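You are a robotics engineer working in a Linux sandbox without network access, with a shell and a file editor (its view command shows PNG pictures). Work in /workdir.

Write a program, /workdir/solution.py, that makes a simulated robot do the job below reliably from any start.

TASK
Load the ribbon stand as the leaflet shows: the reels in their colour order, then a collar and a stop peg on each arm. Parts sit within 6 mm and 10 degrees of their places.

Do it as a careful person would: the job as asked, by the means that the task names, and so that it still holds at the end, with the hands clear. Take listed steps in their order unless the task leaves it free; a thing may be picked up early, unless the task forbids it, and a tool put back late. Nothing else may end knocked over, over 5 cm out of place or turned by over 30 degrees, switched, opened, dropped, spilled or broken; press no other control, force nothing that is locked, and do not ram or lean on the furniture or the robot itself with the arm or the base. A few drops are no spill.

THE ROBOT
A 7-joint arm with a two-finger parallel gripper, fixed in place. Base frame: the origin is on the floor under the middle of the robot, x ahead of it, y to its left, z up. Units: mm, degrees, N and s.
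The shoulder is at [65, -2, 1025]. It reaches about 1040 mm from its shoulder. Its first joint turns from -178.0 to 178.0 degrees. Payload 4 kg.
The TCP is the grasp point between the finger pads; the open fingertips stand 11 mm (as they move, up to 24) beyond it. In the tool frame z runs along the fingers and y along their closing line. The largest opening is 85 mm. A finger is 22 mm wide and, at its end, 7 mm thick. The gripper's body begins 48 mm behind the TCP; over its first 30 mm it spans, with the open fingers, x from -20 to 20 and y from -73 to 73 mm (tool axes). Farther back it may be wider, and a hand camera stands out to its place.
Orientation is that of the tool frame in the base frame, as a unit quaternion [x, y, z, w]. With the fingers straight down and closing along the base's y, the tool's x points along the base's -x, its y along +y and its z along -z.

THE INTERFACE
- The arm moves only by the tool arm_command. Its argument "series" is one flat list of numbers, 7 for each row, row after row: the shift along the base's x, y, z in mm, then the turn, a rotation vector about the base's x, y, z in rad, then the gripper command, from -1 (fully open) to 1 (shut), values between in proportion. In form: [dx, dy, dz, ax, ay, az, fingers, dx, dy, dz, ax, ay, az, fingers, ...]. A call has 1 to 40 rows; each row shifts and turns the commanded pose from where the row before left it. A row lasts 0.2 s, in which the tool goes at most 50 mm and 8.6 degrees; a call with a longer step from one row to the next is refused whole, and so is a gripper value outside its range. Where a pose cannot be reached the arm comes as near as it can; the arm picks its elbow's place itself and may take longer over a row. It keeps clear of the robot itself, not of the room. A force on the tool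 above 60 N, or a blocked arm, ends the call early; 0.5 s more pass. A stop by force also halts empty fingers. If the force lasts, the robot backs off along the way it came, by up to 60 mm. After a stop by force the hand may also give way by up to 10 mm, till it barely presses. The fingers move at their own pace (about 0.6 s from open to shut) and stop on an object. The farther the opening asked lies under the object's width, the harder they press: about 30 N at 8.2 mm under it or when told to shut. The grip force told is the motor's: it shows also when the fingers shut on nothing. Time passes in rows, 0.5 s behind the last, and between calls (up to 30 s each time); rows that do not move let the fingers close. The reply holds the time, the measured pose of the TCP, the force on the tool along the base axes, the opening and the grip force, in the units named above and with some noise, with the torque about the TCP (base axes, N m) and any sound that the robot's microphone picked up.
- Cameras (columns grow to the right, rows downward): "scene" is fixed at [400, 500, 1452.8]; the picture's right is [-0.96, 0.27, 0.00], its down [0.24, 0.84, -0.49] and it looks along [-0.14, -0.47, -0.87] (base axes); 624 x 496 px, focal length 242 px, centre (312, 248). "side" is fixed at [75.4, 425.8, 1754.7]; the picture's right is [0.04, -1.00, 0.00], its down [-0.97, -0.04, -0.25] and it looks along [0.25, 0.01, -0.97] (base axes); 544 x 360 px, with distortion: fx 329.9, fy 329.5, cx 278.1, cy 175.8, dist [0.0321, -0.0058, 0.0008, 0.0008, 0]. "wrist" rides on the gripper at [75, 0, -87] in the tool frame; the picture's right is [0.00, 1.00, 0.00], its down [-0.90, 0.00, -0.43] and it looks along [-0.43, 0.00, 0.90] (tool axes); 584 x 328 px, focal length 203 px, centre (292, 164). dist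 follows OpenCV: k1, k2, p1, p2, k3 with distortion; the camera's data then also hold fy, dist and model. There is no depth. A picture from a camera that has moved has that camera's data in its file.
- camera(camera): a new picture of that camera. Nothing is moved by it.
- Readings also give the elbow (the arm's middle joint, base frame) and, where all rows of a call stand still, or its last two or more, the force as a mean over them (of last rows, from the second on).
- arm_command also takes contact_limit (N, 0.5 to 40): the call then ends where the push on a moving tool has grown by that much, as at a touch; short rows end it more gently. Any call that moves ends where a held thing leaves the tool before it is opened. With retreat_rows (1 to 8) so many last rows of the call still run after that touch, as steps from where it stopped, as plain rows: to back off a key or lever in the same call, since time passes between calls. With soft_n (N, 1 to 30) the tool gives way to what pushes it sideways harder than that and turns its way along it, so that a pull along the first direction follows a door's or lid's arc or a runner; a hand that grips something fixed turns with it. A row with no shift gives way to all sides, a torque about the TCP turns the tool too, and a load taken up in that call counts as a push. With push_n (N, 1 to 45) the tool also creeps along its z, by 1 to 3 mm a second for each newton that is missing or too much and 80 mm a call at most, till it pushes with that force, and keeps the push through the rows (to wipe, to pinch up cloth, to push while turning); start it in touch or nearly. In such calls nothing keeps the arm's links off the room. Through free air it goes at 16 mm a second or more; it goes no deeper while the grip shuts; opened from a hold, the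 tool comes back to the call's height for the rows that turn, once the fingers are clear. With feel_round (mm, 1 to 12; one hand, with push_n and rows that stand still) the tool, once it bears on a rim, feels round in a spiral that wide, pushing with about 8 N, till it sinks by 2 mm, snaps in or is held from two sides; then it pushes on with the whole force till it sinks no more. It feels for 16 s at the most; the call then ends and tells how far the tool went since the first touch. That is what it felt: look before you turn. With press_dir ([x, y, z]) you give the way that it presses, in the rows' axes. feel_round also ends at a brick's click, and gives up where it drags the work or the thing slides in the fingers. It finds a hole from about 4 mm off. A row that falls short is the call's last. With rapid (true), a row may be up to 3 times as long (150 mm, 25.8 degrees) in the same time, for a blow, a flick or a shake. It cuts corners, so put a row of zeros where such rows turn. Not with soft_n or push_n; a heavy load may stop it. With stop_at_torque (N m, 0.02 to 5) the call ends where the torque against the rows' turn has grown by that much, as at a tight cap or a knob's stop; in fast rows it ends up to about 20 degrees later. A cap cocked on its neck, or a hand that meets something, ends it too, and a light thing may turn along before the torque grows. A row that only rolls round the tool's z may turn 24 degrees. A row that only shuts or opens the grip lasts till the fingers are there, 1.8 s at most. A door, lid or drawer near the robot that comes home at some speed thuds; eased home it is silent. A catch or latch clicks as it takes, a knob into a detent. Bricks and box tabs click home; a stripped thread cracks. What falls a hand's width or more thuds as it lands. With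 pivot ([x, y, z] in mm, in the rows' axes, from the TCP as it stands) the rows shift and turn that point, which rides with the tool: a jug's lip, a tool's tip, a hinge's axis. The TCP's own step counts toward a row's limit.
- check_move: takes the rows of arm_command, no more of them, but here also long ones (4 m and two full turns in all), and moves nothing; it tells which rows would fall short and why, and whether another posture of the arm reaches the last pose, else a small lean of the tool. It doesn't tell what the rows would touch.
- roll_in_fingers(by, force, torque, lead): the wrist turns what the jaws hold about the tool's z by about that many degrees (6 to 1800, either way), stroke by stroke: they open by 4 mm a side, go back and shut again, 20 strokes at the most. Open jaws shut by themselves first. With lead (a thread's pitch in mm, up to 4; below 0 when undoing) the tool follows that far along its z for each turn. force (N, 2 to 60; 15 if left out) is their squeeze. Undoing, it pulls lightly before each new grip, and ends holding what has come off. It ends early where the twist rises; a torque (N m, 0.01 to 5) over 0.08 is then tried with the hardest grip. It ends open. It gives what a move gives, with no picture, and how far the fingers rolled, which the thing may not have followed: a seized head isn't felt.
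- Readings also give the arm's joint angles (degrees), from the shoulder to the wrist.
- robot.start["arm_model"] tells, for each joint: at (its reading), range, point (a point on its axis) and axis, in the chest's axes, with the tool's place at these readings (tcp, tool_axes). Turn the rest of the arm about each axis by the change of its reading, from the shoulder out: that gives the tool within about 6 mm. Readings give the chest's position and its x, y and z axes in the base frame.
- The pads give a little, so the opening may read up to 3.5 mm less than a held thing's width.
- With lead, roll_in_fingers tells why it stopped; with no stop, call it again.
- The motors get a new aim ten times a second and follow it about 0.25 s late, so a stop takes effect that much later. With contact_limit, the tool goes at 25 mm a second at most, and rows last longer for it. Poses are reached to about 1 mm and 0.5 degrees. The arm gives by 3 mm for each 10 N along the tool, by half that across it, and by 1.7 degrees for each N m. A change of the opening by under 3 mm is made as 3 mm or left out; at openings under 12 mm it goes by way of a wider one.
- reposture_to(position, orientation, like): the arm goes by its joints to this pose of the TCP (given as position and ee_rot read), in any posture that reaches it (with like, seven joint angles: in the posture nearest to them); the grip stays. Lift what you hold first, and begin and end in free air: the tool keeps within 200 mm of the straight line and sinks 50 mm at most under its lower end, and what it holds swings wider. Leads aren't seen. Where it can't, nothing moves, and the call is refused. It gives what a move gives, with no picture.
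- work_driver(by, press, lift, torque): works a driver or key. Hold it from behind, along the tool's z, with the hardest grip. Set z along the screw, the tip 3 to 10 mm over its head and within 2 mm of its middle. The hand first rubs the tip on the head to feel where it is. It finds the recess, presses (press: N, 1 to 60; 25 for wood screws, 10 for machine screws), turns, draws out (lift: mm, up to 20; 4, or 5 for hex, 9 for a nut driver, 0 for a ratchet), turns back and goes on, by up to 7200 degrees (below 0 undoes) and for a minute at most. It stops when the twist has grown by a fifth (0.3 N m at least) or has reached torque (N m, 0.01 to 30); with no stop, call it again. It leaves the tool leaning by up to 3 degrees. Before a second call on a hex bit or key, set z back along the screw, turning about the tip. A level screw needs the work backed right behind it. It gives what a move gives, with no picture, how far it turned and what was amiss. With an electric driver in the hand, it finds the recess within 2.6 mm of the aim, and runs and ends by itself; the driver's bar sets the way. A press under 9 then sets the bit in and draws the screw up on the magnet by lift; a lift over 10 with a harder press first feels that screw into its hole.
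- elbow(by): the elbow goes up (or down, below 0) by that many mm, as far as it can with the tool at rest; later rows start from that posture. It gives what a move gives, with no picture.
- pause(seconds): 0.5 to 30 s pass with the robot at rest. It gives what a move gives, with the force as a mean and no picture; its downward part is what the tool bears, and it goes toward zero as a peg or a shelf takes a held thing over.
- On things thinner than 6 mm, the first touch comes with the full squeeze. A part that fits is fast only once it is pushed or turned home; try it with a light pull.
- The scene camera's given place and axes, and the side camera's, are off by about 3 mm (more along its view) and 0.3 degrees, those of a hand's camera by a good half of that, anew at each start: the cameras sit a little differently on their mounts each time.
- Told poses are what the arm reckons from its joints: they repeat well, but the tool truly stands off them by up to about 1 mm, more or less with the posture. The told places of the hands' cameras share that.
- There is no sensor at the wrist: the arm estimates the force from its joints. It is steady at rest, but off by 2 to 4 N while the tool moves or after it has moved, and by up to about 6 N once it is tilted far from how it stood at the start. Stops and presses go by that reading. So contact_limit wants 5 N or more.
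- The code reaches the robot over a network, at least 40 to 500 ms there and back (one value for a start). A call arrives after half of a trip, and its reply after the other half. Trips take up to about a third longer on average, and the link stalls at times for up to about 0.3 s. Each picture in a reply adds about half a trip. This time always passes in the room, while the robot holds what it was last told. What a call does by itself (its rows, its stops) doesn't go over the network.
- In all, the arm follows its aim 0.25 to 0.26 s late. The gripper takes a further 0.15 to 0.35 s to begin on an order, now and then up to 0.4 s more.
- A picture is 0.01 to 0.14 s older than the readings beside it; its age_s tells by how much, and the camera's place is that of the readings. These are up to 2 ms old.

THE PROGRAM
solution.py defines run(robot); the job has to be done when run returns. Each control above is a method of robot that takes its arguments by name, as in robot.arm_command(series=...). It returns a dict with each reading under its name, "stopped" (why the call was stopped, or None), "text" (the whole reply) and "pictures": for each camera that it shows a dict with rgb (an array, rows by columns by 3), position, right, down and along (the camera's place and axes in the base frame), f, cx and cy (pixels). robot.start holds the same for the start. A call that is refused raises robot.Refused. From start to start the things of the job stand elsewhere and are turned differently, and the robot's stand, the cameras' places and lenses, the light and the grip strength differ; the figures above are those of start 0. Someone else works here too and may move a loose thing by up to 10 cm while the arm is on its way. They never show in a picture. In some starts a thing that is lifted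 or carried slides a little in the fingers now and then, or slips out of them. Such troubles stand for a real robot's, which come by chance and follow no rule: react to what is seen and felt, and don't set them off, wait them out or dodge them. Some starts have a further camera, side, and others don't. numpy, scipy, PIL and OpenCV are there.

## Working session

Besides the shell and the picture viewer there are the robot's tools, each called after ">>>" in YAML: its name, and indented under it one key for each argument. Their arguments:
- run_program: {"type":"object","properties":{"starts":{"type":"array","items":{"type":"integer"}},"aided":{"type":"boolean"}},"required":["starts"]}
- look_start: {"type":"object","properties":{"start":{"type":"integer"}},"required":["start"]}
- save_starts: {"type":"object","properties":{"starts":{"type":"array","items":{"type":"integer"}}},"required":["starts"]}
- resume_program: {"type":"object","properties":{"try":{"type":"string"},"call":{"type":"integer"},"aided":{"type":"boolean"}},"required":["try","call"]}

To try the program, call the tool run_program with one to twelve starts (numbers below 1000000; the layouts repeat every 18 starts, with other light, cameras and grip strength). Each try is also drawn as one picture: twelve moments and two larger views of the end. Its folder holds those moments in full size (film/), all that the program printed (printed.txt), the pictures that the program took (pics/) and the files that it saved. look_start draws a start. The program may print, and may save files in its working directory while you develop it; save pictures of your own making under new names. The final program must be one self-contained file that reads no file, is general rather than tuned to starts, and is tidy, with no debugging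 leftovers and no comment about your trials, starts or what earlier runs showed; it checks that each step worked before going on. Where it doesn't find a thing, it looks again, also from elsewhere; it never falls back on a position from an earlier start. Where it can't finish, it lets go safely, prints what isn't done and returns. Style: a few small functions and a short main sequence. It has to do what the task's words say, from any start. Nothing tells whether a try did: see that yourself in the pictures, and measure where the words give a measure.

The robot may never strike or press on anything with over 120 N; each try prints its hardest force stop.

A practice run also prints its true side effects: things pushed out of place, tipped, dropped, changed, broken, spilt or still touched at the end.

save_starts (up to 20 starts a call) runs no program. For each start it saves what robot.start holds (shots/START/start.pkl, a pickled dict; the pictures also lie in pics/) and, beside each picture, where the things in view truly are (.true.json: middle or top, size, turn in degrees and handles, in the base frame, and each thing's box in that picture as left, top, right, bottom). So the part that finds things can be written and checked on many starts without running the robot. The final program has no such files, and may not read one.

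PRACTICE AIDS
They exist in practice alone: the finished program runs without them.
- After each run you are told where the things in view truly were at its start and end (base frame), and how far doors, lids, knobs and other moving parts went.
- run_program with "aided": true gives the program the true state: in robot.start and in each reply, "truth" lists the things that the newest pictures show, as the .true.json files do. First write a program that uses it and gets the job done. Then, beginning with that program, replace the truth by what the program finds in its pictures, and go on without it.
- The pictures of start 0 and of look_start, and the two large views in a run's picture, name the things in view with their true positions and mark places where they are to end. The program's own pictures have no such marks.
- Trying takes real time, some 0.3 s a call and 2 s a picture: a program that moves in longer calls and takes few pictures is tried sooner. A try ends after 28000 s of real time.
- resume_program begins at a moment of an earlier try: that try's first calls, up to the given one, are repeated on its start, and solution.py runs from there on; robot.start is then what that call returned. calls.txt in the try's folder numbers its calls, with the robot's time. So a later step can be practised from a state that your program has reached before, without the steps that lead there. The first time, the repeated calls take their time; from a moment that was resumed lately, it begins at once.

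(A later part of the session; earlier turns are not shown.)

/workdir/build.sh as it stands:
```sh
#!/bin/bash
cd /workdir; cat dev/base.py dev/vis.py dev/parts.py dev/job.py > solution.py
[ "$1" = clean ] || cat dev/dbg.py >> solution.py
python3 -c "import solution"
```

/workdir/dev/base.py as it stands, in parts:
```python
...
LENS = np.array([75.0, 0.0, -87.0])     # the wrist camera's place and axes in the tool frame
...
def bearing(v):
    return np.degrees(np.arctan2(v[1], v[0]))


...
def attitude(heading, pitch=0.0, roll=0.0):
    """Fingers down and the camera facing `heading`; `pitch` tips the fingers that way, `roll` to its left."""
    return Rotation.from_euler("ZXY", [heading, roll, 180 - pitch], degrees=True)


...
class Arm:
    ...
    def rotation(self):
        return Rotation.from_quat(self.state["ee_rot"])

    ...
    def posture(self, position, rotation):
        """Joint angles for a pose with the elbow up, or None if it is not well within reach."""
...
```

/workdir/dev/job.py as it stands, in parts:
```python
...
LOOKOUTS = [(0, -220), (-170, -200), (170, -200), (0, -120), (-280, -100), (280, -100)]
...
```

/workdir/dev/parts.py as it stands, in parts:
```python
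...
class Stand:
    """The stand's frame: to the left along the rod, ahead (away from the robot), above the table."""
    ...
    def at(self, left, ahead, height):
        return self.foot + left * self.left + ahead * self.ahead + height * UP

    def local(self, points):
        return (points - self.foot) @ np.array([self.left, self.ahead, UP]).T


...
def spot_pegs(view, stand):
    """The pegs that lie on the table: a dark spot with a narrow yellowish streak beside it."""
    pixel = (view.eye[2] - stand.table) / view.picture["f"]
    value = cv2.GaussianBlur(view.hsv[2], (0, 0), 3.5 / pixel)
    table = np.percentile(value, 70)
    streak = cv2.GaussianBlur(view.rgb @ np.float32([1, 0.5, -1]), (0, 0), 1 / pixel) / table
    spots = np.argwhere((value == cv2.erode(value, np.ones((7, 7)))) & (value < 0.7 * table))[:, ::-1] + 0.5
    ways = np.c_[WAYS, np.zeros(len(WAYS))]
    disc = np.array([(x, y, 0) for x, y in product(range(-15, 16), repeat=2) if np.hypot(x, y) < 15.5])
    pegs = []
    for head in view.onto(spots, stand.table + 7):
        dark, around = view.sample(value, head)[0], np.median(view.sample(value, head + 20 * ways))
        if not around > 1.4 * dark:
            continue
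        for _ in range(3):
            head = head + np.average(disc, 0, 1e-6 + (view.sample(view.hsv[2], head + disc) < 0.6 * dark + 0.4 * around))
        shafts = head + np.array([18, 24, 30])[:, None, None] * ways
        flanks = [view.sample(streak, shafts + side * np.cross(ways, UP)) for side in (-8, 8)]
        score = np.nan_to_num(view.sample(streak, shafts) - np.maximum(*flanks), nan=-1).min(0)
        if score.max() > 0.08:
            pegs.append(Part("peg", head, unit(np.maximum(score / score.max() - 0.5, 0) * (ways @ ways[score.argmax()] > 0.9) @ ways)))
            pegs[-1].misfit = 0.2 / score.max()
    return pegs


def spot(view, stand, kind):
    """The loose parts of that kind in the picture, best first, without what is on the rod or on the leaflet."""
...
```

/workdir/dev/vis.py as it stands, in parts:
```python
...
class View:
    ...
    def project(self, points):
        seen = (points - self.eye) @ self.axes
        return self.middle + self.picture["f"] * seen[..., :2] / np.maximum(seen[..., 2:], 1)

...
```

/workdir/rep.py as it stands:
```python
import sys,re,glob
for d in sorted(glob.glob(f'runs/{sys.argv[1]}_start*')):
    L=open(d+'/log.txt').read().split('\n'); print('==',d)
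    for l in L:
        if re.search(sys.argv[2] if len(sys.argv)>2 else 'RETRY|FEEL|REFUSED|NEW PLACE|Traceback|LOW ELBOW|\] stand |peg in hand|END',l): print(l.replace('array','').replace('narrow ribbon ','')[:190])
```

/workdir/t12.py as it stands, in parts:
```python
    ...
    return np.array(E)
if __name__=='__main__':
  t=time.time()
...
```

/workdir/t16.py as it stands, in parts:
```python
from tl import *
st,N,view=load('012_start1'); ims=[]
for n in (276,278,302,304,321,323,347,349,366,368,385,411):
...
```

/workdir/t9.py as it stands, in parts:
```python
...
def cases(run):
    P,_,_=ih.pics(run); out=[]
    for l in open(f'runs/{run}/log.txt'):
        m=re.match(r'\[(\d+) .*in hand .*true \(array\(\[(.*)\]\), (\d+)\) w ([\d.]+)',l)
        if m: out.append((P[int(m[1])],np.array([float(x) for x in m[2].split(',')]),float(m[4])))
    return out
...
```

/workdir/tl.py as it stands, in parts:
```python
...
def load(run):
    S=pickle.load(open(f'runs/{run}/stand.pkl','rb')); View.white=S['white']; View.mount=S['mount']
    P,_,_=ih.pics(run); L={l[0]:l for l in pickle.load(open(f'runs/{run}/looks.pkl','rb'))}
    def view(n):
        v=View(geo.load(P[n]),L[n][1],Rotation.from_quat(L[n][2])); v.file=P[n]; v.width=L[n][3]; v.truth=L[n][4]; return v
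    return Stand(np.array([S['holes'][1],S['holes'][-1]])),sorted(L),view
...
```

```bash
cd /workdir && cat > seg.sh <<'EOF'
#!/bin/bash
# seg.sh run from to
grep -v "picture\|on_rod\|pegged" runs/$1/log.txt | awk -F'[][ ]' -v a=$2 -v b=$3 '$2>=a && $2<=b' | sed 's/array//g; s/  */ /g; s/\[ /[/g' | cut -c1-${4:-200}
EOF
chmod +x seg.sh; ./seg.sh 014_start1 295 440
```

```text
[296 490s] guarded: short by [0.8 -0.1 -0.2]
[300 495s] picked peg [-9. 0. 17.2] [0.7 0. 0.7] w 13.7
[300 495s] insert
[309 510s] peg in hand (([1.2, -0. , 26.7]), 2) est [0.2 0. 26.4] tcp [-131. -12.9 164.6]
[310 510s] arm_command STOP stopped in row 10: touch [1.9, 0.6, 1.6] w 13.7
[310 513s] guarded: short by [0.3 0.7 15.5]
[311 515s] RETRY the peg missed its hole at [-130.8 -13.9 199.7] w 13.7
[311 515s] SET DOWN
[314 519s] REFUSED reposture_to it found no way there; nothing moved
[315 519s] arm_command STOP stopped in row 22: touch [2.0, -0.1, 1.1] w 13.7
[315 524s] guarded: short by [-1.6 -0.4 176.3]
[315 524s] release at [-132.4 -13.7 140.7] [2.0, -0.1, 1.1]
[318 528s] OVERLOOK 2
[321 532s] NEW PLACE stop peg [-115. -114. 5.9] 128.0 90
[322 534s] spot peg eye 475 [98.4 -74.3 7. ] ax 100/0 m0.40 err [-1.5 -2.8 1.1] | [-115.8 -102.3 7. ] ax -140/0 m0.65 err [0.8 -1.1 1.1]
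[325 543s] spot peg eye 267 [-115.5 -100.9 7. ] ax -140/0 m0.33 err [1.1 0.2 1.1] | [98.7 -73. 7. ] ax 100/0 m0.42 err [-1.2 -1.5 1.1]
[327 545s] spot peg eye 188 [-116. -100.9 7. ] ax -140/0 m0.30 err [0.6 0.2 1.1] | [-49.2 0.4 7. ] ax -120/0 m1.57 err [67.3 101.5 1.1]
[328 546s] close_in (([-116. , -100.9, 25. ]), ([40., 0., 180.]))
[330 550s] guarded: short by [0. 0. 1.3]
[334 555s] picked peg [-0.2 0. 17. ] [1. -0. 0.] w 13.7
[334 555s] RETRY the peg needs another grasp at [-115.6 -109.9 117.2] w 13.7
[334 555s] SET DOWN
[339 569s] arm_command STOP stopped in row 14: touch [-0.3, 0.1, 1.0] w 13.7
[339 572s] guarded: short by [0.2 0.2 8.4]
[339 572s] release at [-219.9 -89. 22.7] [-0.3, 0.1, 1.0]
[342 576s] OVERLOOK 3
[345 581s] NEW PLACE stop peg [-209.7 -78.5 5.9] -5.0 90
[346 583s] spot peg eye 476 [98.4 -72.8 7. ] ax 100/0 m0.46 err [-1.5 -1.2 1.1] | [-217.6 -90.4 7. ] ax 80/0 m0.47 err [0.5 -2. 1.1]
[349 590s] spot peg eye 251 [-219. -88.9 7. ] ax 86/0 m0.58 err [-0.9 -0.5 1.1]
[351 591s] spot peg eye 194 [-219.6 -89. 7. ] ax 90/0 m0.44 err [-1.6 -0.6 1.1] | [-307.7 -108.1 7. ] ax 90/0 m0.88 err [-89.7 -19.7 1.1] | [-225.2 -179.7 7. ] ax 76/0 m1.64 err [-7.2 -91.2 1.1]
[352 592s] close_in (([-226.1, -95.5, 26.2]), ([-90., 0., -135.]))
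[354 597s] guarded: short by [0.3 0. -0.2]
[356 599s] RETRY the peg is not in the fingers at [-224. -93.9 23.2] w 0.0
[356 599s] release at [-224. -93.9 23.2] [1.7, -1.0, 0.3]
[359 604s] OVERLOOK 4
[362 609s] NEW PLACE stop peg [-139.7 -117.5 5.9] 23.0 90
[363 611s] spot peg eye 476 [-151.9 -124. 7. ] ax 110/0 m0.62 err [-0.1 -1.6 1.1] | [98.4 -72.1 7. ] ax 104/0 m0.88 err [-1.5 -0.6 1.1] | [-65.6 -0.7 7. ] ax 90/0 m1.86 err [86.2 121.7 1.1]
[366 617s] spot peg eye 252 [-152.6 -123.7 7. ] ax 110/0 m0.32 err [-0.8 -1.3 1.1] | [-6.8 70.8 7. ] ax -70/0 m1.56 err [-106.6 142.3 1.1]
[368 618s] spot peg eye 194 [-153.6 -123.7 7. ] ax 110/0 m0.29 err [-1.8 -1.3 1.1] | [-196.3 -202.7 7. ] ax 100/0 m1.26 err [-44.5 -80.3 1.1] | [-240.3 -104.5 7. ] ax 110/0 m1.57 err [-88.5 17.8 1.1]
[369 619s] close_in (([-162. , -127.6, 26.2]), ([-70., 0., -135.]))
[371 624s] guarded: short by [-2.4 -0.4 4.1]
[375 629s] picked peg [-8.2 0. 16.5] [0.7 0. 0.7] w 14.1
[375 629s] insert
[381 642s] peg in hand (([-0.4, -1.1, 30.9]), 2) est [1. 0. 25.7] tcp [-130.3 -12.4 164.5]
[382 642s] arm_command STOP stopped in row 10: touch [0.8, 0.3, 0.5] w 14.1
[382 644s] guarded: short by [-0.6 0.5 17.9]
[383 646s] RETRY the peg missed its hole at [-129.5 -12.7 199.9] w 14.1
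[383 646s] SET DOWN
[386 650s] REFUSED reposture_to it found no way there; nothing moved
[387 650s] arm_command STOP stopped in row 21: touch [1.7, -1.1, 3.1] w 14.1
[387 655s] guarded: short by [-1.7 -0.1 177.1]
[387 655s] release at [-131.1 -12.5 142.1] [1.7, -1.1, 3.1]
[390 659s] OVERLOOK 5
[393 664s] NEW PLACE stop peg [-116.4 -135.2 5.9] -43.0 90
[394 665s] spot peg eye 476 [99. -74. 7.] ax 100/0 m0.45 err [-0.9 -2.5 1.1]
[397 675s] spot peg eye 252 [98.4 -72.3 7. ] ax 100/0 m0.33 err [-1.5 -0.8 1.1]
[399 676s] spot peg eye 195 [97.8 -72.3 7. ] ax 100/0 m0.34 err [-2. -0.8 1.1] | [9.5 -68.8 7. ] ax 100/0 m1.61 err [-90.4 2.7 1.1] | [69.5 -156.6 7. ] ax 90/0 m2.30 err [-30.4 -85.1 1.1]
[400 677s] close_in (([90.3, -77.6, 26.2]), ([-80., 0., -135.]))
[402 682s] guarded: short by [0.7 1.1 -0. ]
[406 687s] picked peg [-9.4 -0. 17.1] [0.7 -0. 0.7] w 14.1
[406 687s] insert
[415 702s] peg in hand (([-0.2, -0.5, 27.4]), 0) est [-0.2 -0. 26.3] tcp [-131.1 -13.4 164.3]
[416 707s] guarded: short by [0.2 0.8 -0.4]
[416 707s] release at [-131.1 -12.5 142.9] [2.2, -0.1, 0.3]
[423 718s] guarded: short by [-1.1 0. 4.3]
[424 719s] MOVE SHORT [-1.2 -0.1 -5. ] [10.8, 54.7, -1.2, 61.0, -49.2, 64.1, -79.0]
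[425 720s] OVERLOOK 0
[429 729s] spot peg eye 476 [-115.3 -121.6 7. ] ax -130/0 m1.94 err [1.6 26.6 1.1]
[433 738s] spot peg eye 268 
[433 738s] close_in None
[433 738s] RETRY no peg in sight at [-115.5 -121.7 175.9] w 50.3
[433 738s] release at [-115.5 -121.7 175.9] [0.1, 0.0, 0.2]
[435 741s] OVERLOOK 1
[439 752s] spot peg eye 475 
[439 752s] RETRY no peg in sight at [-169.6 -231.1 359.5] w 50.3
[439 752s] release at [-169.6 -231.1 359.5] [1.1, -0.3, 1.3]
```

```bash
cd /workdir && ./seg.sh 014_start3 222 256 170; python3 rep.py 014 'in hand [a-z]+ ' 2>/dev/null | sed 's/^\[[^]]*\] *in hand//; s/ w .*//; s/  */ /g' | cut -c1-110
```

```text
[223 389s] guarded: short by [-0.1 0.8 -0.2]
[226 394s] picked collar [-5.9 -0. 7.1] [1. -0. 0.] w 39.1
[229 398s] in hand collar [1.7 -0. 2. ] pitch 11.5 was [-5.9 -0. 7.1] true (([-5.5, -0.3, -22.5]), 92) w 39.5
[232 400s] arm_command STOP stopped in row 4: touch [-0.2, 1.5, 0.6] w 42.2
[232 402s] guarded: short by [52.3 0.4 -0.2]
[233 402s] FEEL [-0.7 -2.8 -3.4] [-6.0, 6.1, -0.2]
[234 419s] arm_command STOP stopped in row 4: touch [-2.3, 1.2, 1.0] w 42.2
[234 421s] guarded: short by [51.5 0.4 -0.1]
[236 422s] in hand collar [4.7 0. -6.4] pitch -11.9 was [1.7 -0. 2. ] true (([-6. , -0.6, -27.7]), 81) w 42.2
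[245 431s] arm_command STOP stopped in row 5: touch [1.7, 1.6, -1.1] w 42.2
[245 433s] guarded: short by [48.7 0.4 1.6]
[246 433s] FEEL stopped in row 1: it sank and bears again, or is held from two sides; [-7.8 -2.6 7. ] [-1.0, 0.7, -0.7]
[247 450s] arm_command STOP stopped in row 4: touch [0.3, -2.3, 1.3] w 40.7
[247 452s] guarded: short by [35.7 -0.3 0.2]
[249 454s] in hand collar [2.3 0. -18.1] pitch 8.7 was [4.7 0. -6.4] true (([-1.6, -0.7, -26.9]), 115) w 41.0
[251 456s] arm_command STOP stopped in row 5: touch [-1.0, 1.1, 0.9] w 41.0
[251 458s] guarded: short by [46.9 -0.7 -0. ]
[252 458s] FEEL [-0.6 1.4 9.4] [-6.3, 2.0, 1.4]
[253 471s] arm_command STOP stopped in row 4: touch [-0.8, -1.3, 1.4] w 41.4
[253 473s] guarded: short by [46.4 -0.1 -0.1]
[254 474s] RETRY the collar did not go on at [183. 6.2 101.5] w 41.4
[254 474s] SET DOWN
== runs/014_start1
 blue [-1. 0. 5.6] pitch 1.4 was [-0.2 -0. 6.8] true (([-0.6, -0.8, 6. ]), 90)
 red [-0.4 0. 0.8] pitch 1.7 was [-0. -0. 7.3] true (([0.3, 0.9, 0.5]), 90)
 pink [-1.5 0. 5. ] pitch 0.2 was [-0.8 -0. 6.7] true (([-1.5, -1.5, 5.4]), 89)
 yellow [0.1 0. 5.8] pitch 1.1 was [0.2 0. 7. ] true (([0.6, 0.7, 5.6]), 90)
 purple [-0.9 0. 5.4] pitch 1.4 was [-0.6 -0. 6.3] true (([-0.1, -1.2, 5.8]), 90)
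 green [0. 0. 6.3] pitch 1.6 was [-0.3 0. 7.2] true (([1.2, 0. , 5.7]), 90)
 collar [-8.8 0. 16.2] pitch -0.8 was [-6.1 -0. 6.9] true (([-7.9, -1.5, 15.2]), 90)
 collar [-4.6 0. 4.3] pitch -0.6 was [-5.7 -0. 6.2] true (([-4.5, 1. , 4.5]), 90)
== runs/014_start2
 blue [-0.6 -0. 5.7] pitch 1.6 was [-0.5 -0. 6.8] true (([-0.9, -0.1, 5.2]), 90)
 red [-0.4 -0. 6.8] pitch 1.6 was [0.1 0. 7.6] true (([ 1.1, -0.9, 6.5]), 90)
 pink [-0.8 -0. 6. ] pitch 1.4 was [-0.1 0. 7.1] true (([-0.7, 0. , 6.1]), 90)
 yellow [-1.2 -0. 5. ] pitch 0.9 was [-0.7 0. 7.5] true (([ 0.6, -0.2, 3.7]), 90)
 purple [-0.4 -0. 5.7] pitch 1.5 was [-0. 0. 6.7] true (([-0.8, -0. , 5.1]), 90)
 green [ 0.4 -0. 6.2] pitch 1.5 was [0.1 0. 7.4] true (([ 1.3, -1.1, 5.6]), 90)
 collar [-5.6 -0. 5.7] pitch -1.6 was [-5.5 0. 6.7] true (([-6.3, -1.2, 4.7]), 90)
 collar [-5.6 -0. 5.7] pitch -0.9 was [-6. -0. 6.9] true (([-4.1, -0.6, 6.1]), 91)
== runs/014_start3
 blue [0.2 0. 6.6] pitch 1.2 was [-0.4 -0. 7. ] true (([0.4, 1. , 6.4]), 90)
 red [-0.2 -0. 6.5] pitch 1.1 was [-0.4 0. 7.1] true (([-0.5, -1.1, 5.8]), 90)
 pink [0. 0. 5.5] pitch -0.3 was [-0. 0. 7.1] true (([0.2, 1.3, 6.2]), 90)
 yellow [-0.3 -0. 4.1] pitch -0.4 was [0.5 0. 7.4] true (([-1.3, -0.6, 5.2]), 91)
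 purple [-0.2 -0. 6.5] pitch 1.0 was [-0.3 0. 6.8] true (([0.7, 1.3, 6.2]), 90)
 green [0.5 0. 6.2] pitch 1.3 was [-0.5 -0. 6.9] true (([ 0.8, -0.2, 5.3]), 90)
 collar [-5.3 0. 5.6] pitch 0.1 was [-6.7 -0. 7.2] true (([-5.6, 1. , 6.2]), 90)
 collar [ 1.7 -0. 2. ] pitch 11.5 was [-5.9 -0. 7.1] true (([ -5.5, -0.3, -22.5]), 92)
 collar [ 4.7 0. -6.4] pitch -11.9 was [ 1.7 -0. 2. ] true (([ -6. , -0.6, -27.7]), 81)
 collar [ 2.3 0. -18.1] pitch 8.7 was [ 4.7 0. -6.4] true (([ -1.6, -0.7, -26.9]), 115)
 collar [-7.5 0. 8.6] pitch 0.8 was [-6.5 0. 7. ] true (([-8.8, -0.2, 8.6]), 90)
== runs/014_start4
 blue [-0.1 0. 5.1] pitch 0.2 was [-0.5 -0. 6.9] true (([ 0.4, -1. , 4.2]), 90)
 red [0.5 0. 5.7] pitch 1.1 was [ 0.1 -0. 6.4] true (([1.8, 0.8, 3.9]), 90)
 pink [-0.8 0. 0.5] pitch 1.9 was [-0.5 0. 7.1] true (([-1. , -0.5, 0.8]), 88)
 yellow [ 0.3 -0. 5.2] pitch -0.0 was [0. 0. 5.8] true (([0.4, 0.1, 5.9]), 91)
```

```bash
cd /workdir && ./seg.sh 014_start4 143 200 170
```

```text
[145 248s] spot purple eye 278 [-94.8 -164.8 31. ] ax 135/0 m0.46 err [0.2 -0.2 -2. ]
[147 249s] spot purple eye 196 [-94.7 -165.1 31. ] ax 135/0 m0.42 err [0.2 -0.5 -2. ]
[148 250s] close_in (([-94.7, -165.1, 38. ]), ([135.1, 0. , 180. ]))
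[150 255s] guarded: short by [-0.4 0.4 -0.9]
[153 260s] picked purple [-0.4 0. 6.4] [-1. -0. -0.] w 57.5
[154 260s] arm_command STOP stopped in row 1: the held thing left the tool [1.2, 2.0, 0.9] w 1.7
[154 260s] RETRY stopped in row 1: the held thing left the tool; the commanded pose is now the measured one at [-99.3 -109.9 117.8] w 1.7
[154 260s] release at [-99.3 -109.9 117.8] [1.2, 2.0, 0.9]
[157 264s] OVERLOOK 1
[160 272s] NEW PLACE narrow ribbon reel [-41.2 -109.5 13. ] -46.0 0
[161 273s] spot purple eye 472 [-42.2 -109.9 13. ] ax 0/1 m0.28 err [-1. -0.4 0. ]
[164 280s] spot purple eye 205 [-41.5 -109.9 13. ] ax 0/1 m0.36 err [-0.3 -0.3 0. ]
[166 282s] spot purple eye 165 [-42.3 -111.4 13. ] ax 0/1 m0.32 err [-1.2 -1.8 0. ]
[167 283s] close_in (([-49.8, -118.8, 20.3]), ([-90., 0., -120.]))
[169 284s] arm_command STOP stopped in row 11: touch [1.6, 3.6, 1.0] w 84.4
[169 287s] guarded: short by [-14.4 -12.2 14. ]
[169 287s] RETRY the fingers met something at [-64.2 -131. 34.3] w 84.4
[169 287s] release at [-64.2 -131. 34.3] [1.6, 3.6, 1.0]
[171 289s] OVERLOOK 2
[175 301s] spot purple eye 472 [-45.1 -107.9 13. ] ax 0/1 m0.23 err [-3.9 1.7 0. ]
[178 311s] spot purple eye 205 [-41.3 -110.4 13. ] ax 0/1 m0.32 err [-0.1 -0.9 0. ]
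[180 314s] spot purple eye 165 [-41.4 -110.4 13. ] ax 0/1 m0.37 err [-0.2 -0.8 0. ]
[181 316s] close_in (([-48.9, -117.8, 20.3]), ([-90., 0., -120.]))
[183 316s] arm_command STOP stopped in row 12: touch [1.8, 2.6, 0.5] w 84.8
[183 320s] guarded: short by [-15.3 -13.1 14.5]
[183 320s] RETRY the fingers met something at [-64.2 -130.9 34.8] w 84.8
[183 320s] release at [-64.2 -130.9 34.8] [1.8, 2.6, 0.5]
[185 322s] OVERLOOK 3
[189 332s] spot purple eye 472 [-42.3 -109.7 13. ] ax 0/1 m0.41 err [-1.2 -0.1 0. ]
[192 340s] spot purple eye 205 [-41.4 -109.9 13. ] ax 0/1 m0.36 err [-0.2 -0.4 0. ]
[194 342s] spot purple eye 165 [-40.9 -110.6 13. ] ax 0/1 m0.31 err [0.2 -1.1 0. ]
[195 343s] close_in (([-48.4, -118.1, 20.3]), ([-90., 0., -120.]))
[197 344s] arm_command STOP stopped in row 13: touch [1.9, 3.7, 0.9] w 84.8
[197 347s] guarded: short by [-11.3 -7.7 10.2]
[197 347s] RETRY the fingers met something at [-59.7 -125.8 30.5] w 84.8
[197 347s] release at [-59.7 -125.8 30.5] [1.9, 3.7, 0.9]
[199 350s] OVERLOOK 4
```

```bash
cd /workdir && cat dev/base.py dev/vis.py dev/parts.py dev/job.py > solution.py && python3 - <<'EOF' >> solution.py
import pickle
S=pickle.load(open('/workdir/runs/014_start2/stand.pkl','rb'))
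print(f'''
def run(robot):
    import pickle
    arm=Arm(robot); stand=Stand(np.array({[S['holes'][1].tolist(),S['holes'][-1].tolist()]})); rng=np.random.default_rng(1); out=[]
    while len(out)<150:
        if len(out)%3==0: R=attitude(bearing(-stand.ahead),-25); p=stand.at(*LOOKOUTS[rng.integers(6)],470)-R.apply(LENS)
        else: R=attitude(rng.uniform(0,360),rng.choice([0,-45,-45,45,30,-60]),rng.choice([0,0,15,-15])); p=stand.at(rng.uniform(-380,380),rng.uniform(-300,-20),260)
        like=arm.posture(p,R)
        if like is None: continue
        q0=np.array(arm.state['joint angles']); p0=arm.position; r0=arm.rotation.as_quat()
        try: arm.state=robot.reposture_to(position=p.tolist(),orientation=R.as_quat().tolist(),like=like.tolist()); ok=1
        except robot.Refused as e: ok=0
        out.append((ok,q0,like,np.array(arm.state['joint angles']),p0,r0,p,R.as_quat()))
    pickle.dump(out,open('swings.pkl','wb')); print(sum(o[0] for o in out))
''')
EOF
```

```text
(no output)
```

>>> run_program:
  starts: [2]
  aided: true

```text
start 2: the program ran to its end; ended at 1018 s after 150 calls; force stops 0; side effects: none; picture: runs/015_start2/film.png
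truly, at the start (base frame, mm): narrow ribbon reel middle [262.0, 535.0, 763.0], turned 130.0 degrees; narrow ribbon reel middle [478.0, 318.0, 763.0], turned 130.0 degrees; narrow ribbon reel middle [303.0, 494.0, 763.0], turned 130.0 degrees; narrow ribbon reel middle [519.0, 277.0, 763.0], turned 130.0 degrees; narrow ribbon reel middle [221.0, 576.0, 763.0], turned 130.0 degrees; narrow ribbon reel middle [437.0, 359.0, 763.0], turned 130.0 degrees; wooden collar middle [180.0, 617.0, 754.0], turned -49.0 degrees; stop peg middle [467.0, 455.0, 737.0], turned -154.0 degrees; wooden collar middle [560.0, 236.0, 754.0], turned -49.0 degrees; stop peg middle [118.0, 567.0, 737.0], turned -79.0 degrees
truly, at the end (base frame, mm): narrow ribbon reel middle [262.0, 535.0, 763.0], turned 130.0 degrees; narrow ribbon reel middle [478.0, 318.0, 763.0], turned 130.0 degrees; narrow ribbon reel middle [303.0, 494.0, 763.0], turned 130.0 degrees; narrow ribbon reel middle [519.0, 277.0, 763.0], turned 130.0 degrees; narrow ribbon reel middle [221.0, 576.0, 763.0], turned 130.0 degrees; narrow ribbon reel middle [437.0, 359.0, 763.0], turned 130.0 degrees; wooden collar middle [180.0, 617.0, 754.0], turned -49.0 degrees; stop peg middle [467.0, 455.0, 737.0], turned -154.0 degrees; wooden collar middle [560.0, 236.0, 754.0], turned -49.0 degrees; stop peg middle [118.0, 567.0, 737.0], turned -79.0 degrees; waxed holder block middle [688.0, 94.0, 746.0], turned 43.0 degrees
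146
```

```bash
cd /workdir && python3 - <<'EOF'
import pickle,numpy as np
np.set_printoptions(precision=0,suppress=True,linewidth=170)
O=pickle.load(open('runs/015_start2/swings.pkl','rb'))
for o in O:
    if not o[0]: print('REF',o[1],o[2],o[4],o[6])
d=np.array([np.abs(o[2]-o[1]) for o in O if o[0]]); print(d.max(0), np.sort(d[:,6])[-8:])
print('off like',[ (o[2],o[3]) for o in O if o[0] and np.abs(o[2]-o[3]).max()>20][:4])
EOF
./seg.sh 014_start2 341 349; grep -c . runs/014_start2/calls.txt; sed -n 344,350p runs/014_start2/calls.txt
```

```text
REF [  82.   52.    3.   51.   43.   84. -103.] [ 39.  29.   0. 115. -48. -31.  13.] [369. 576. 990.] [626. 303. 991.]
REF [ 86.  35.   2.  54.  16.  72. -43.] [ 111.   30.    0.  112.  100.   45. -153.] [ 197.  649. 1090.] [ 57. 611. 991.]
REF [ 85.  36.  -0.  54.  17.  72. -44.] [ 96.  20.   0. 132. -56. -40.  27.] [ 197.  648. 1090.] [173. 518. 991.]
REF [ 19.  22.  -1.  76. -11.  60.  29.] [ 102.   14.    0.  121.   70.   38. -111.] [ 592.  251. 1090.] [141. 477. 991.]
[103.  51.  25.  70. 191.  93. 316.] [261. 263. 266. 272. 275. 279. 284. 316.]
off like []
[341 554s] guarded: short by [-0. 1. 4.7]
[342 554s] MOVE SHORT [-0.9 -1.3 -5.3] [22.5, 46.4, -2.8, 79.6, -56.1, 48.2, -77.3]
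[343 556s] OVERLOOK 0
[347 562s] spot peg eye 468 [283. -254.7 7. ] ax 12/0 m0.47 err [-2.3 1. 0.5]
[348 562s] REFUSED reposture_to it found no way there; nothing moved
[348 562s] RETRY it found no way there; nothing moved at [0.1 -251.2 359. ] w 50.4
[348 562s] release at [0.1 -251.2 359. ] [1.9, -0.9, 0.7]
393
344 556.7 s arm_command
345 560.7 s reposture_to
346 560.8 s camera
347 562.0 s arm_command
348 563.5 s arm_command
349 564.7 s arm_command
350 567.3 s reposture_to
```

```bash
cd /workdir && python3 - <<'EOF'
import pickle,numpy as np
from scipy.spatial.transform import Rotation
np.set_printoptions(precision=0,suppress=True,linewidth=170)
O=pickle.load(open('runs/015_start2/swings.pkl','rb'))
for o in sorted(O,key=lambda o:-o[2][3])[:22]:
    print(o[0],o[2],'wrist',o[6]-Rotation.from_quat(o[7]).apply([0,0,310]),'from',o[1])
EOF
```

```text
1 [  68.    6.    0.  134.  101.   20. -141.] wrist [ 149.  227. 1202.] from [ 19.  22.  -1.  76. -12.  60.  29.]
0 [ 96.  20.   0. 132. -56. -40.  27.] wrist [  30.  291. 1146.] from [ 85.  36.  -0.  54.  17.  72. -44.]
1 [ 36.  10.   0. 129. -94.  22. 137.] wrist [ 287.  167. 1202.] from [ 66.  26.   1. 104.  71.  15. -64.]
1 [  18.   23.    0.  128. -133.   37.  139.] wrist [ 363.   97. 1140.] from [ -7.  34.  -2. 102. -62.  74. 134.]
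1 [  37.   23.    0.  126.  116.   42. -166.] wrist [ 320.  199. 1140.] from [ 81.  14.  -2.  87.  18.  60. -45.]
1 [ 42.  11.   0. 126. -91.  12. 104.] wrist [ 281.  198. 1210.] from [  71.   31.    2.  109. -119.   32.  139.]
1 [ 40.  12.   0. 124. -90.  12. -78.] wrist [ 292.  198. 1210.] from [ 56.  14.  -1.  87.   6.  54. -14.]
1 [  1.  13.   0. 123. -78.  27. 106.] wrist [ 370.    9. 1210.] from [ 86.  36.   0.  54.  17.  72. -43.]
1 [  39.   24.    0.  123.  119.   38. -147.] wrist [ 324.  216. 1146.] from [ 58.  44.  -3.  81. -72.  56. 114.]
1 [ 42.  14.   0. 123.  23.  -4. 138.] wrist [ 295.  213. 1202.] from [ 41.  45.   2.  66.  47.  69. -99.]
0 [ 102.   14.    0.  121.   70.   38. -111.] wrist [  -9.  317. 1210.] from [ 19.  22.  -1.  76. -11.  60.  29.]
1 [ 24.  14.   0. 121. -83.  15.  98.] wrist [ 357.  133. 1210.] from [ 20.  22.  -0.  77. -12.  59.  29.]
1 [  37.   16.    0.  120.   85.   23. -129.] wrist [ 327.  203. 1202.] from [ 20.  22.   0.  76. -12.  60.  30.]
1 [  7.  15.   0. 119. -62.  50. 117.] wrist [ 393.   41. 1210.] from [  38.   34.    0.  103.   92.   47. -112.]
1 [  92.   27.    0.  119.   72.   67. -125.] wrist [  46.  368. 1140.] from [ 56.  20.  -2.  93.   1.  67. 154.]
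1 [  12.   11.    0.  116.  -43.   46. -116.] wrist [ 380.   72. 1250.] from [  35.   32.    3.   75.   13.   67. -160.]
0 [ 39.  29.   0. 115. -48. -31.  13.] wrist [ 361.  245. 1140.] from [  82.   52.    3.   51.   43.   84. -103.]
1 [  87.   19.    0.  114.   58.   55. -118.] wrist [  78.  365. 1210.] from [ 22.  14.  -2. 121. -84.  15. 100.]
1 [ 56.  19.   0. 114.  69.  35.  76.] wrist [ 265.  306. 1210.] from [  69.   38.    0.   71.  -31.   62. -101.]
1 [ 62.  19.   0. 113. -73.  12.  84.] wrist [ 233.  327. 1210.] from [ 84.  36.  -2.  54.  18.  72. -44.]
1 [  9.  19.   0. 113. -58.  56. 118.] wrist [ 425.   61. 1210.] from [ 81.  14.  -2.  87.  18.  60. -45.]
0 [ 111.   30.    0.  112.  100.   45. -153.] wrist [ -85.  379. 1140.] from [ 86.  35.   2.  54.  16.  72. -43.]
```

```bash
cd /workdir && cat > t17.py <<'EOF'
from tl import *
import tl,os
src=open('dev/parts.py').read()
def variant(a,b):
    exec(src.replace(a,b),tl.__dict__); exec(src.replace(a,b),globals())
def ev(runs,verbose=False):
    R={'near':[],'far':[]}; F={'near':[],'far':[]}
    for run in runs:
        st,N,view=load(run); seen=set()
        L=open(f'runs/{run}/log.txt').read(); first=int(L[:L.index('  pegged')].split('\n')[-1][1:].split()[0])
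        for n in N:
            if n<first: continue
            v=view(n)
            if v.width<45: continue
            T=[np.array(t['centre']) for t in v.truth if t['name']=='stop peg' and t['centre'][2]<760]
            key=(tuple((v.position/20).round()),tuple(np.ravel(T)))
            if key in seen: continue
            seen.add(key); k='far' if st.local(v.eye)[2]>400 else 'near'
            P=spot(v,st,'peg')
            for c in T:
                q=v.project(c)
                if k=='near' and np.linalg.norm(q-[292,170])>70: continue
                m=[p.misfit for p in P if np.linalg.norm(p.centre+13*p.axis-c)<9]; R[k].append(min(m+[9]))
                if verbose and R[k][-1]>0.9: print(run,n,k,st.local(c),R[k][-1])
            for p in P:
                if all(np.linalg.norm(p.centre+13*p.axis-c)>=9 for c in T):
                    F[k].append(p.misfit)
                    if verbose and p.misfit<0.9: print(run,n,k,'FALSE',st.local(p.centre),round(p.misfit,2))
    for k in R: print(k,len(R[k]),'true worst',np.sort(R[k])[-9:],'false best',np.sort(F[k])[:6],len(F[k]))
runs=['012_start1','014_start1','014_start2','014_start3']
if __name__=='__main__':
    ev(runs); variant('[1, 0.5, -1]','[0, 2, -1]'); ev(runs); variant('[1, 0.5, -1]','[0, 2, -1.5]'); ev(runs,True)
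EOF
python3 t17.py
```

```text
near 50 true worst [0.62 0.77 0.85 1.32 1.67 9.   9.   9.   9.  ] false best [0.58 0.87 0.88 0.95 0.98 1.  ] 37
far 65 true worst [9. 9. 9. 9. 9. 9. 9. 9. 9.] false best [1.26 1.49 1.67 1.76 1.81 1.86] 12
near 50 true worst [0.5  0.54 0.56 0.56 0.68 0.73 0.82 2.21 9.  ] false best [0.42 0.44 0.48 0.5  0.52 0.52] 57
far 65 true worst [0.77 0.81 0.87 0.96 1.38 1.42 1.43 2.2  9.  ] false best [0.9  1.04 1.16 1.17 1.23 1.25] 18
012_start1 362 far [-172.24 -157.33    9.99] 2.014121
012_start1 381 far [-172.24 -157.33    9.99] 2.4225435
012_start1 385 near [-172.24 -157.33    9.99] 9
012_start1 396 far [-172.24 -157.33    9.99] 1.2390932
012_start1 396 far [ -31.53 -156.75    5.99] 1.5858247
012_start1 400 near [-172.24 -157.33    9.99] 1.7309822
012_start1 405 far [-172.24 -157.33    9.99] 1.8030275
014_start1 362 far [110.67 -64.27   5.9 ] 0.9053719
014_start1 393 far [-116.45 -135.24    5.9 ] 9
014_start1 428 far [-116.45 -135.24    5.9 ] 1.3115695
014_start1 428 far FALSE [38.43  9.38  7.  ] 0.85
014_start1 433 near [-116.45 -135.24    5.9 ] 1.5353122
014_start1 438 far [-116.45 -135.24    5.9 ] 9
014_start1 443 far [-116.45 -135.24    5.9 ] 1.5757153
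014_start1 448 far [-116.45 -135.24    5.9 ] 1.521231
014_start1 453 far [-116.45 -135.24    5.9 ] 1.4098631
014_start1 466 far [-116.45 -135.24    5.9 ] 9
014_start2 311 near FALSE [ 272.29 -253.18    7.  ] 0.86
014_start3 313 near FALSE [ 124.86 -186.22    7.  ] 0.66
014_start3 419 far [-206.06 -125.31    5.9 ] 1.242535
014_start3 426 near [-206.06 -125.31    5.9 ] 9
014_start3 459 far [-206.06 -125.31    5.9 ] 1.496125
014_start3 464 far [-206.06 -125.31    5.9 ] 1.0889336
014_start3 470 near [-206.06 -125.31    5.9 ] 0.9255175
014_start3 475 far [-206.06 -125.31    5.9 ] 1.8598337
014_start3 488 far [-206.06 -125.31    5.9 ] 1.4331056
014_start3 493 far [-206.06 -125.31    5.9 ] 1.3826121
014_start3 507 far [-206.06 -125.31    5.9 ] 2.009114
near 50 true worst [0.57 0.58 0.61 0.81 0.93 1.54 1.73 9.   9.  ] false best [0.66 0.86 0.91 0.95 0.97 0.99] 35
far 65 true worst [1.59 1.8  1.86 2.01 2.01 2.42 9.   9.   9.  ] false best [0.85 1.29 1.29 1.38 1.38 1.6 ] 14
```

```bash
cd /workdir && ./build.sh && wc -l dev/*.py solution.py && cat dev/base.py
```

```text
  127 dev/base.py
  106 dev/dbg.py
  378 dev/job.py
  143 dev/parts.py
  120 dev/vis.py
  874 solution.py
 1748 total
from contextlib import suppress
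from itertools import chain, combinations, product

import cv2
import numpy as np
from scipy.ndimage import map_coordinates
from scipy.optimize import least_squares
from scipy.spatial.transform import Rotation

UP = np.array([0.0, 0.0, 1.0])
LENS = np.array([75.0, 0.0, -87.0])     # the wrist camera's place and axes in the tool frame
LENS_AXES = Rotation.from_euler("zy", [90, -25.5], degrees=True)
OPEN = 85.2


def unit(v):
    return v / np.linalg.norm(v, axis=-1, keepdims=True)


def level(heading):
    return np.array([np.cos(np.radians(heading)), np.sin(np.radians(heading)), 0.0])


def bearing(v):
    return np.degrees(np.arctan2(v[1], v[0]))


def wrap(angle):
    return (angle + 180) % 360 - 180


def attitude(heading, pitch=0.0, roll=0.0):
    """Fingers down and the camera facing `heading`; `pitch` tips the fingers that way, `roll` to its left."""
    return Rotation.from_euler("ZXY", [heading, roll, 180 - pitch], degrees=True)


def turn_between(one, other):
    return np.degrees((one * other.inv()).magnitude())


class Retry(Exception):
    """A step did not work; it is begun again from a new look."""


class Arm:
    def __init__(self, robot):
        self.robot, self.state, self.opening, self.held = robot, robot.start, OPEN, None
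        self.shoulder = np.array(robot.start["chest position"]) + robot.start["arm_model"]["point"][0] * np.array([1, 1, 0])

    @property
    def position(self):
        return np.array(self.state["position"], float)

    @property
    def rotation(self):
        return Rotation.from_quat(self.state["ee_rot"])

    def move(self, position, rotation=None, step=35.0, touch=None):
        """Moves straight. With `touch` (N) it stops at a contact; any other stop is trouble."""
        shift = position - self.position
        turn = np.zeros(3) if rotation is None else (rotation * self.rotation.inv()).as_rotvec()
        count = int(max(np.linalg.norm(shift) / step, np.linalg.norm(turn) / 0.12)) + 1
        rows = [[*(shift / count), *(turn / count), 1 - 2 * self.opening / OPEN]] * count
        guard = {"contact_limit": touch} if touch else {}
        for i in range(0, count, 40):
            self.state = self.robot.arm_command(series=np.ravel(rows[i:i + 40]).tolist(), **guard)
            if self.state["stopped"] and touch:
                return
            if self.state["stopped"]:
                raise Retry(self.state["stopped"])

    def settle(self, position, rotation, within):
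        for _ in range(8):
            self.move(position, rotation)
            if np.linalg.norm(self.position - position) < within:
                return

    def rest(self):
        self.state = self.robot.pause(seconds=0.5)

    def grip(self, opening):
        self.opening = opening
        self.state = self.robot.arm_command(series=[0.0] * 6 + [1 - 2 * opening / OPEN])

    def back_off(self, distance):
        self.move(self.position - self.rotation.apply([0, 0, distance]), step=20)

    def look(self):
        return View(self.robot.camera(camera="wrist")["pictures"]["wrist"], self.position, self.rotation)

    def feel_round(self, way, width):
        """Presses lightly that way and spirals till what is held sinks in."""
        self.state = self.robot.arm_command(series=[0.0] * 6 + [1.0], push_n=8, feel_round=width, press_dir=way.tolist())

    def posture(self, position, rotation):
        """Joint angles for a pose with the elbow up, or None if it is not well within reach."""
        model = self.robot.start["arm_model"]
        wrist = position - rotation.apply([0, 0, 310]) - self.shoulder
        if not 280 < np.linalg.norm(wrist) < 722:
            return None
        joints = list(zip(model["at"], np.array(model["axis"]), np.array(model["point"])))
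        tool = np.vstack([model["tcp"], model["tcp"] + 300 * np.array(model["tool_axes"])])
        goal = position - self.robot.start["chest position"] + np.vstack([np.zeros(3), 300 * rotation.as_matrix().T])

        def miss(angles):
            points = tool
            for angle, (at, axis, point) in reversed(list(zip(np.insert(angles, 2, 0), joints))):
                points = (points - point) @ cv2.Rodrigues(np.radians(at - angle) * axis)[0] + point
            return (points - goal).ravel()

        roll = wrap(180 - bearing(wrist) + bearing(rotation.apply([-1, 0, 0])))
        found = least_squares(miss, [bearing(wrist), 30, 70, 0, 80, roll], max_nfev=30)
        angles = wrap(np.insert(found.x, 2, 0))
        low, high = np.transpose(model["range"])
        return angles if found.cost < 1 and np.all((angles > low + 6) & (angles < high - 6)) else None

    def swing(self, position, rotation):
        """Goes by the joints, so that the elbow stays up and the wrist turns the way that is free."""
        like = self.posture(position, rotation)
        if like is None:
            raise Retry("out of reach")
        roll = like[6] - self.state["joint angles"][6]
        if abs(roll) > 160:
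            self.move(self.position, self.rotation * Rotation.from_euler("z", -roll / 2, degrees=True))
        self.state = self.robot.reposture_to(position=position.tolist(), orientation=rotation.as_quat().tolist(), like=like.tolist())
        if self.state["stopped"]:
            raise Retry(self.state["stopped"])
```

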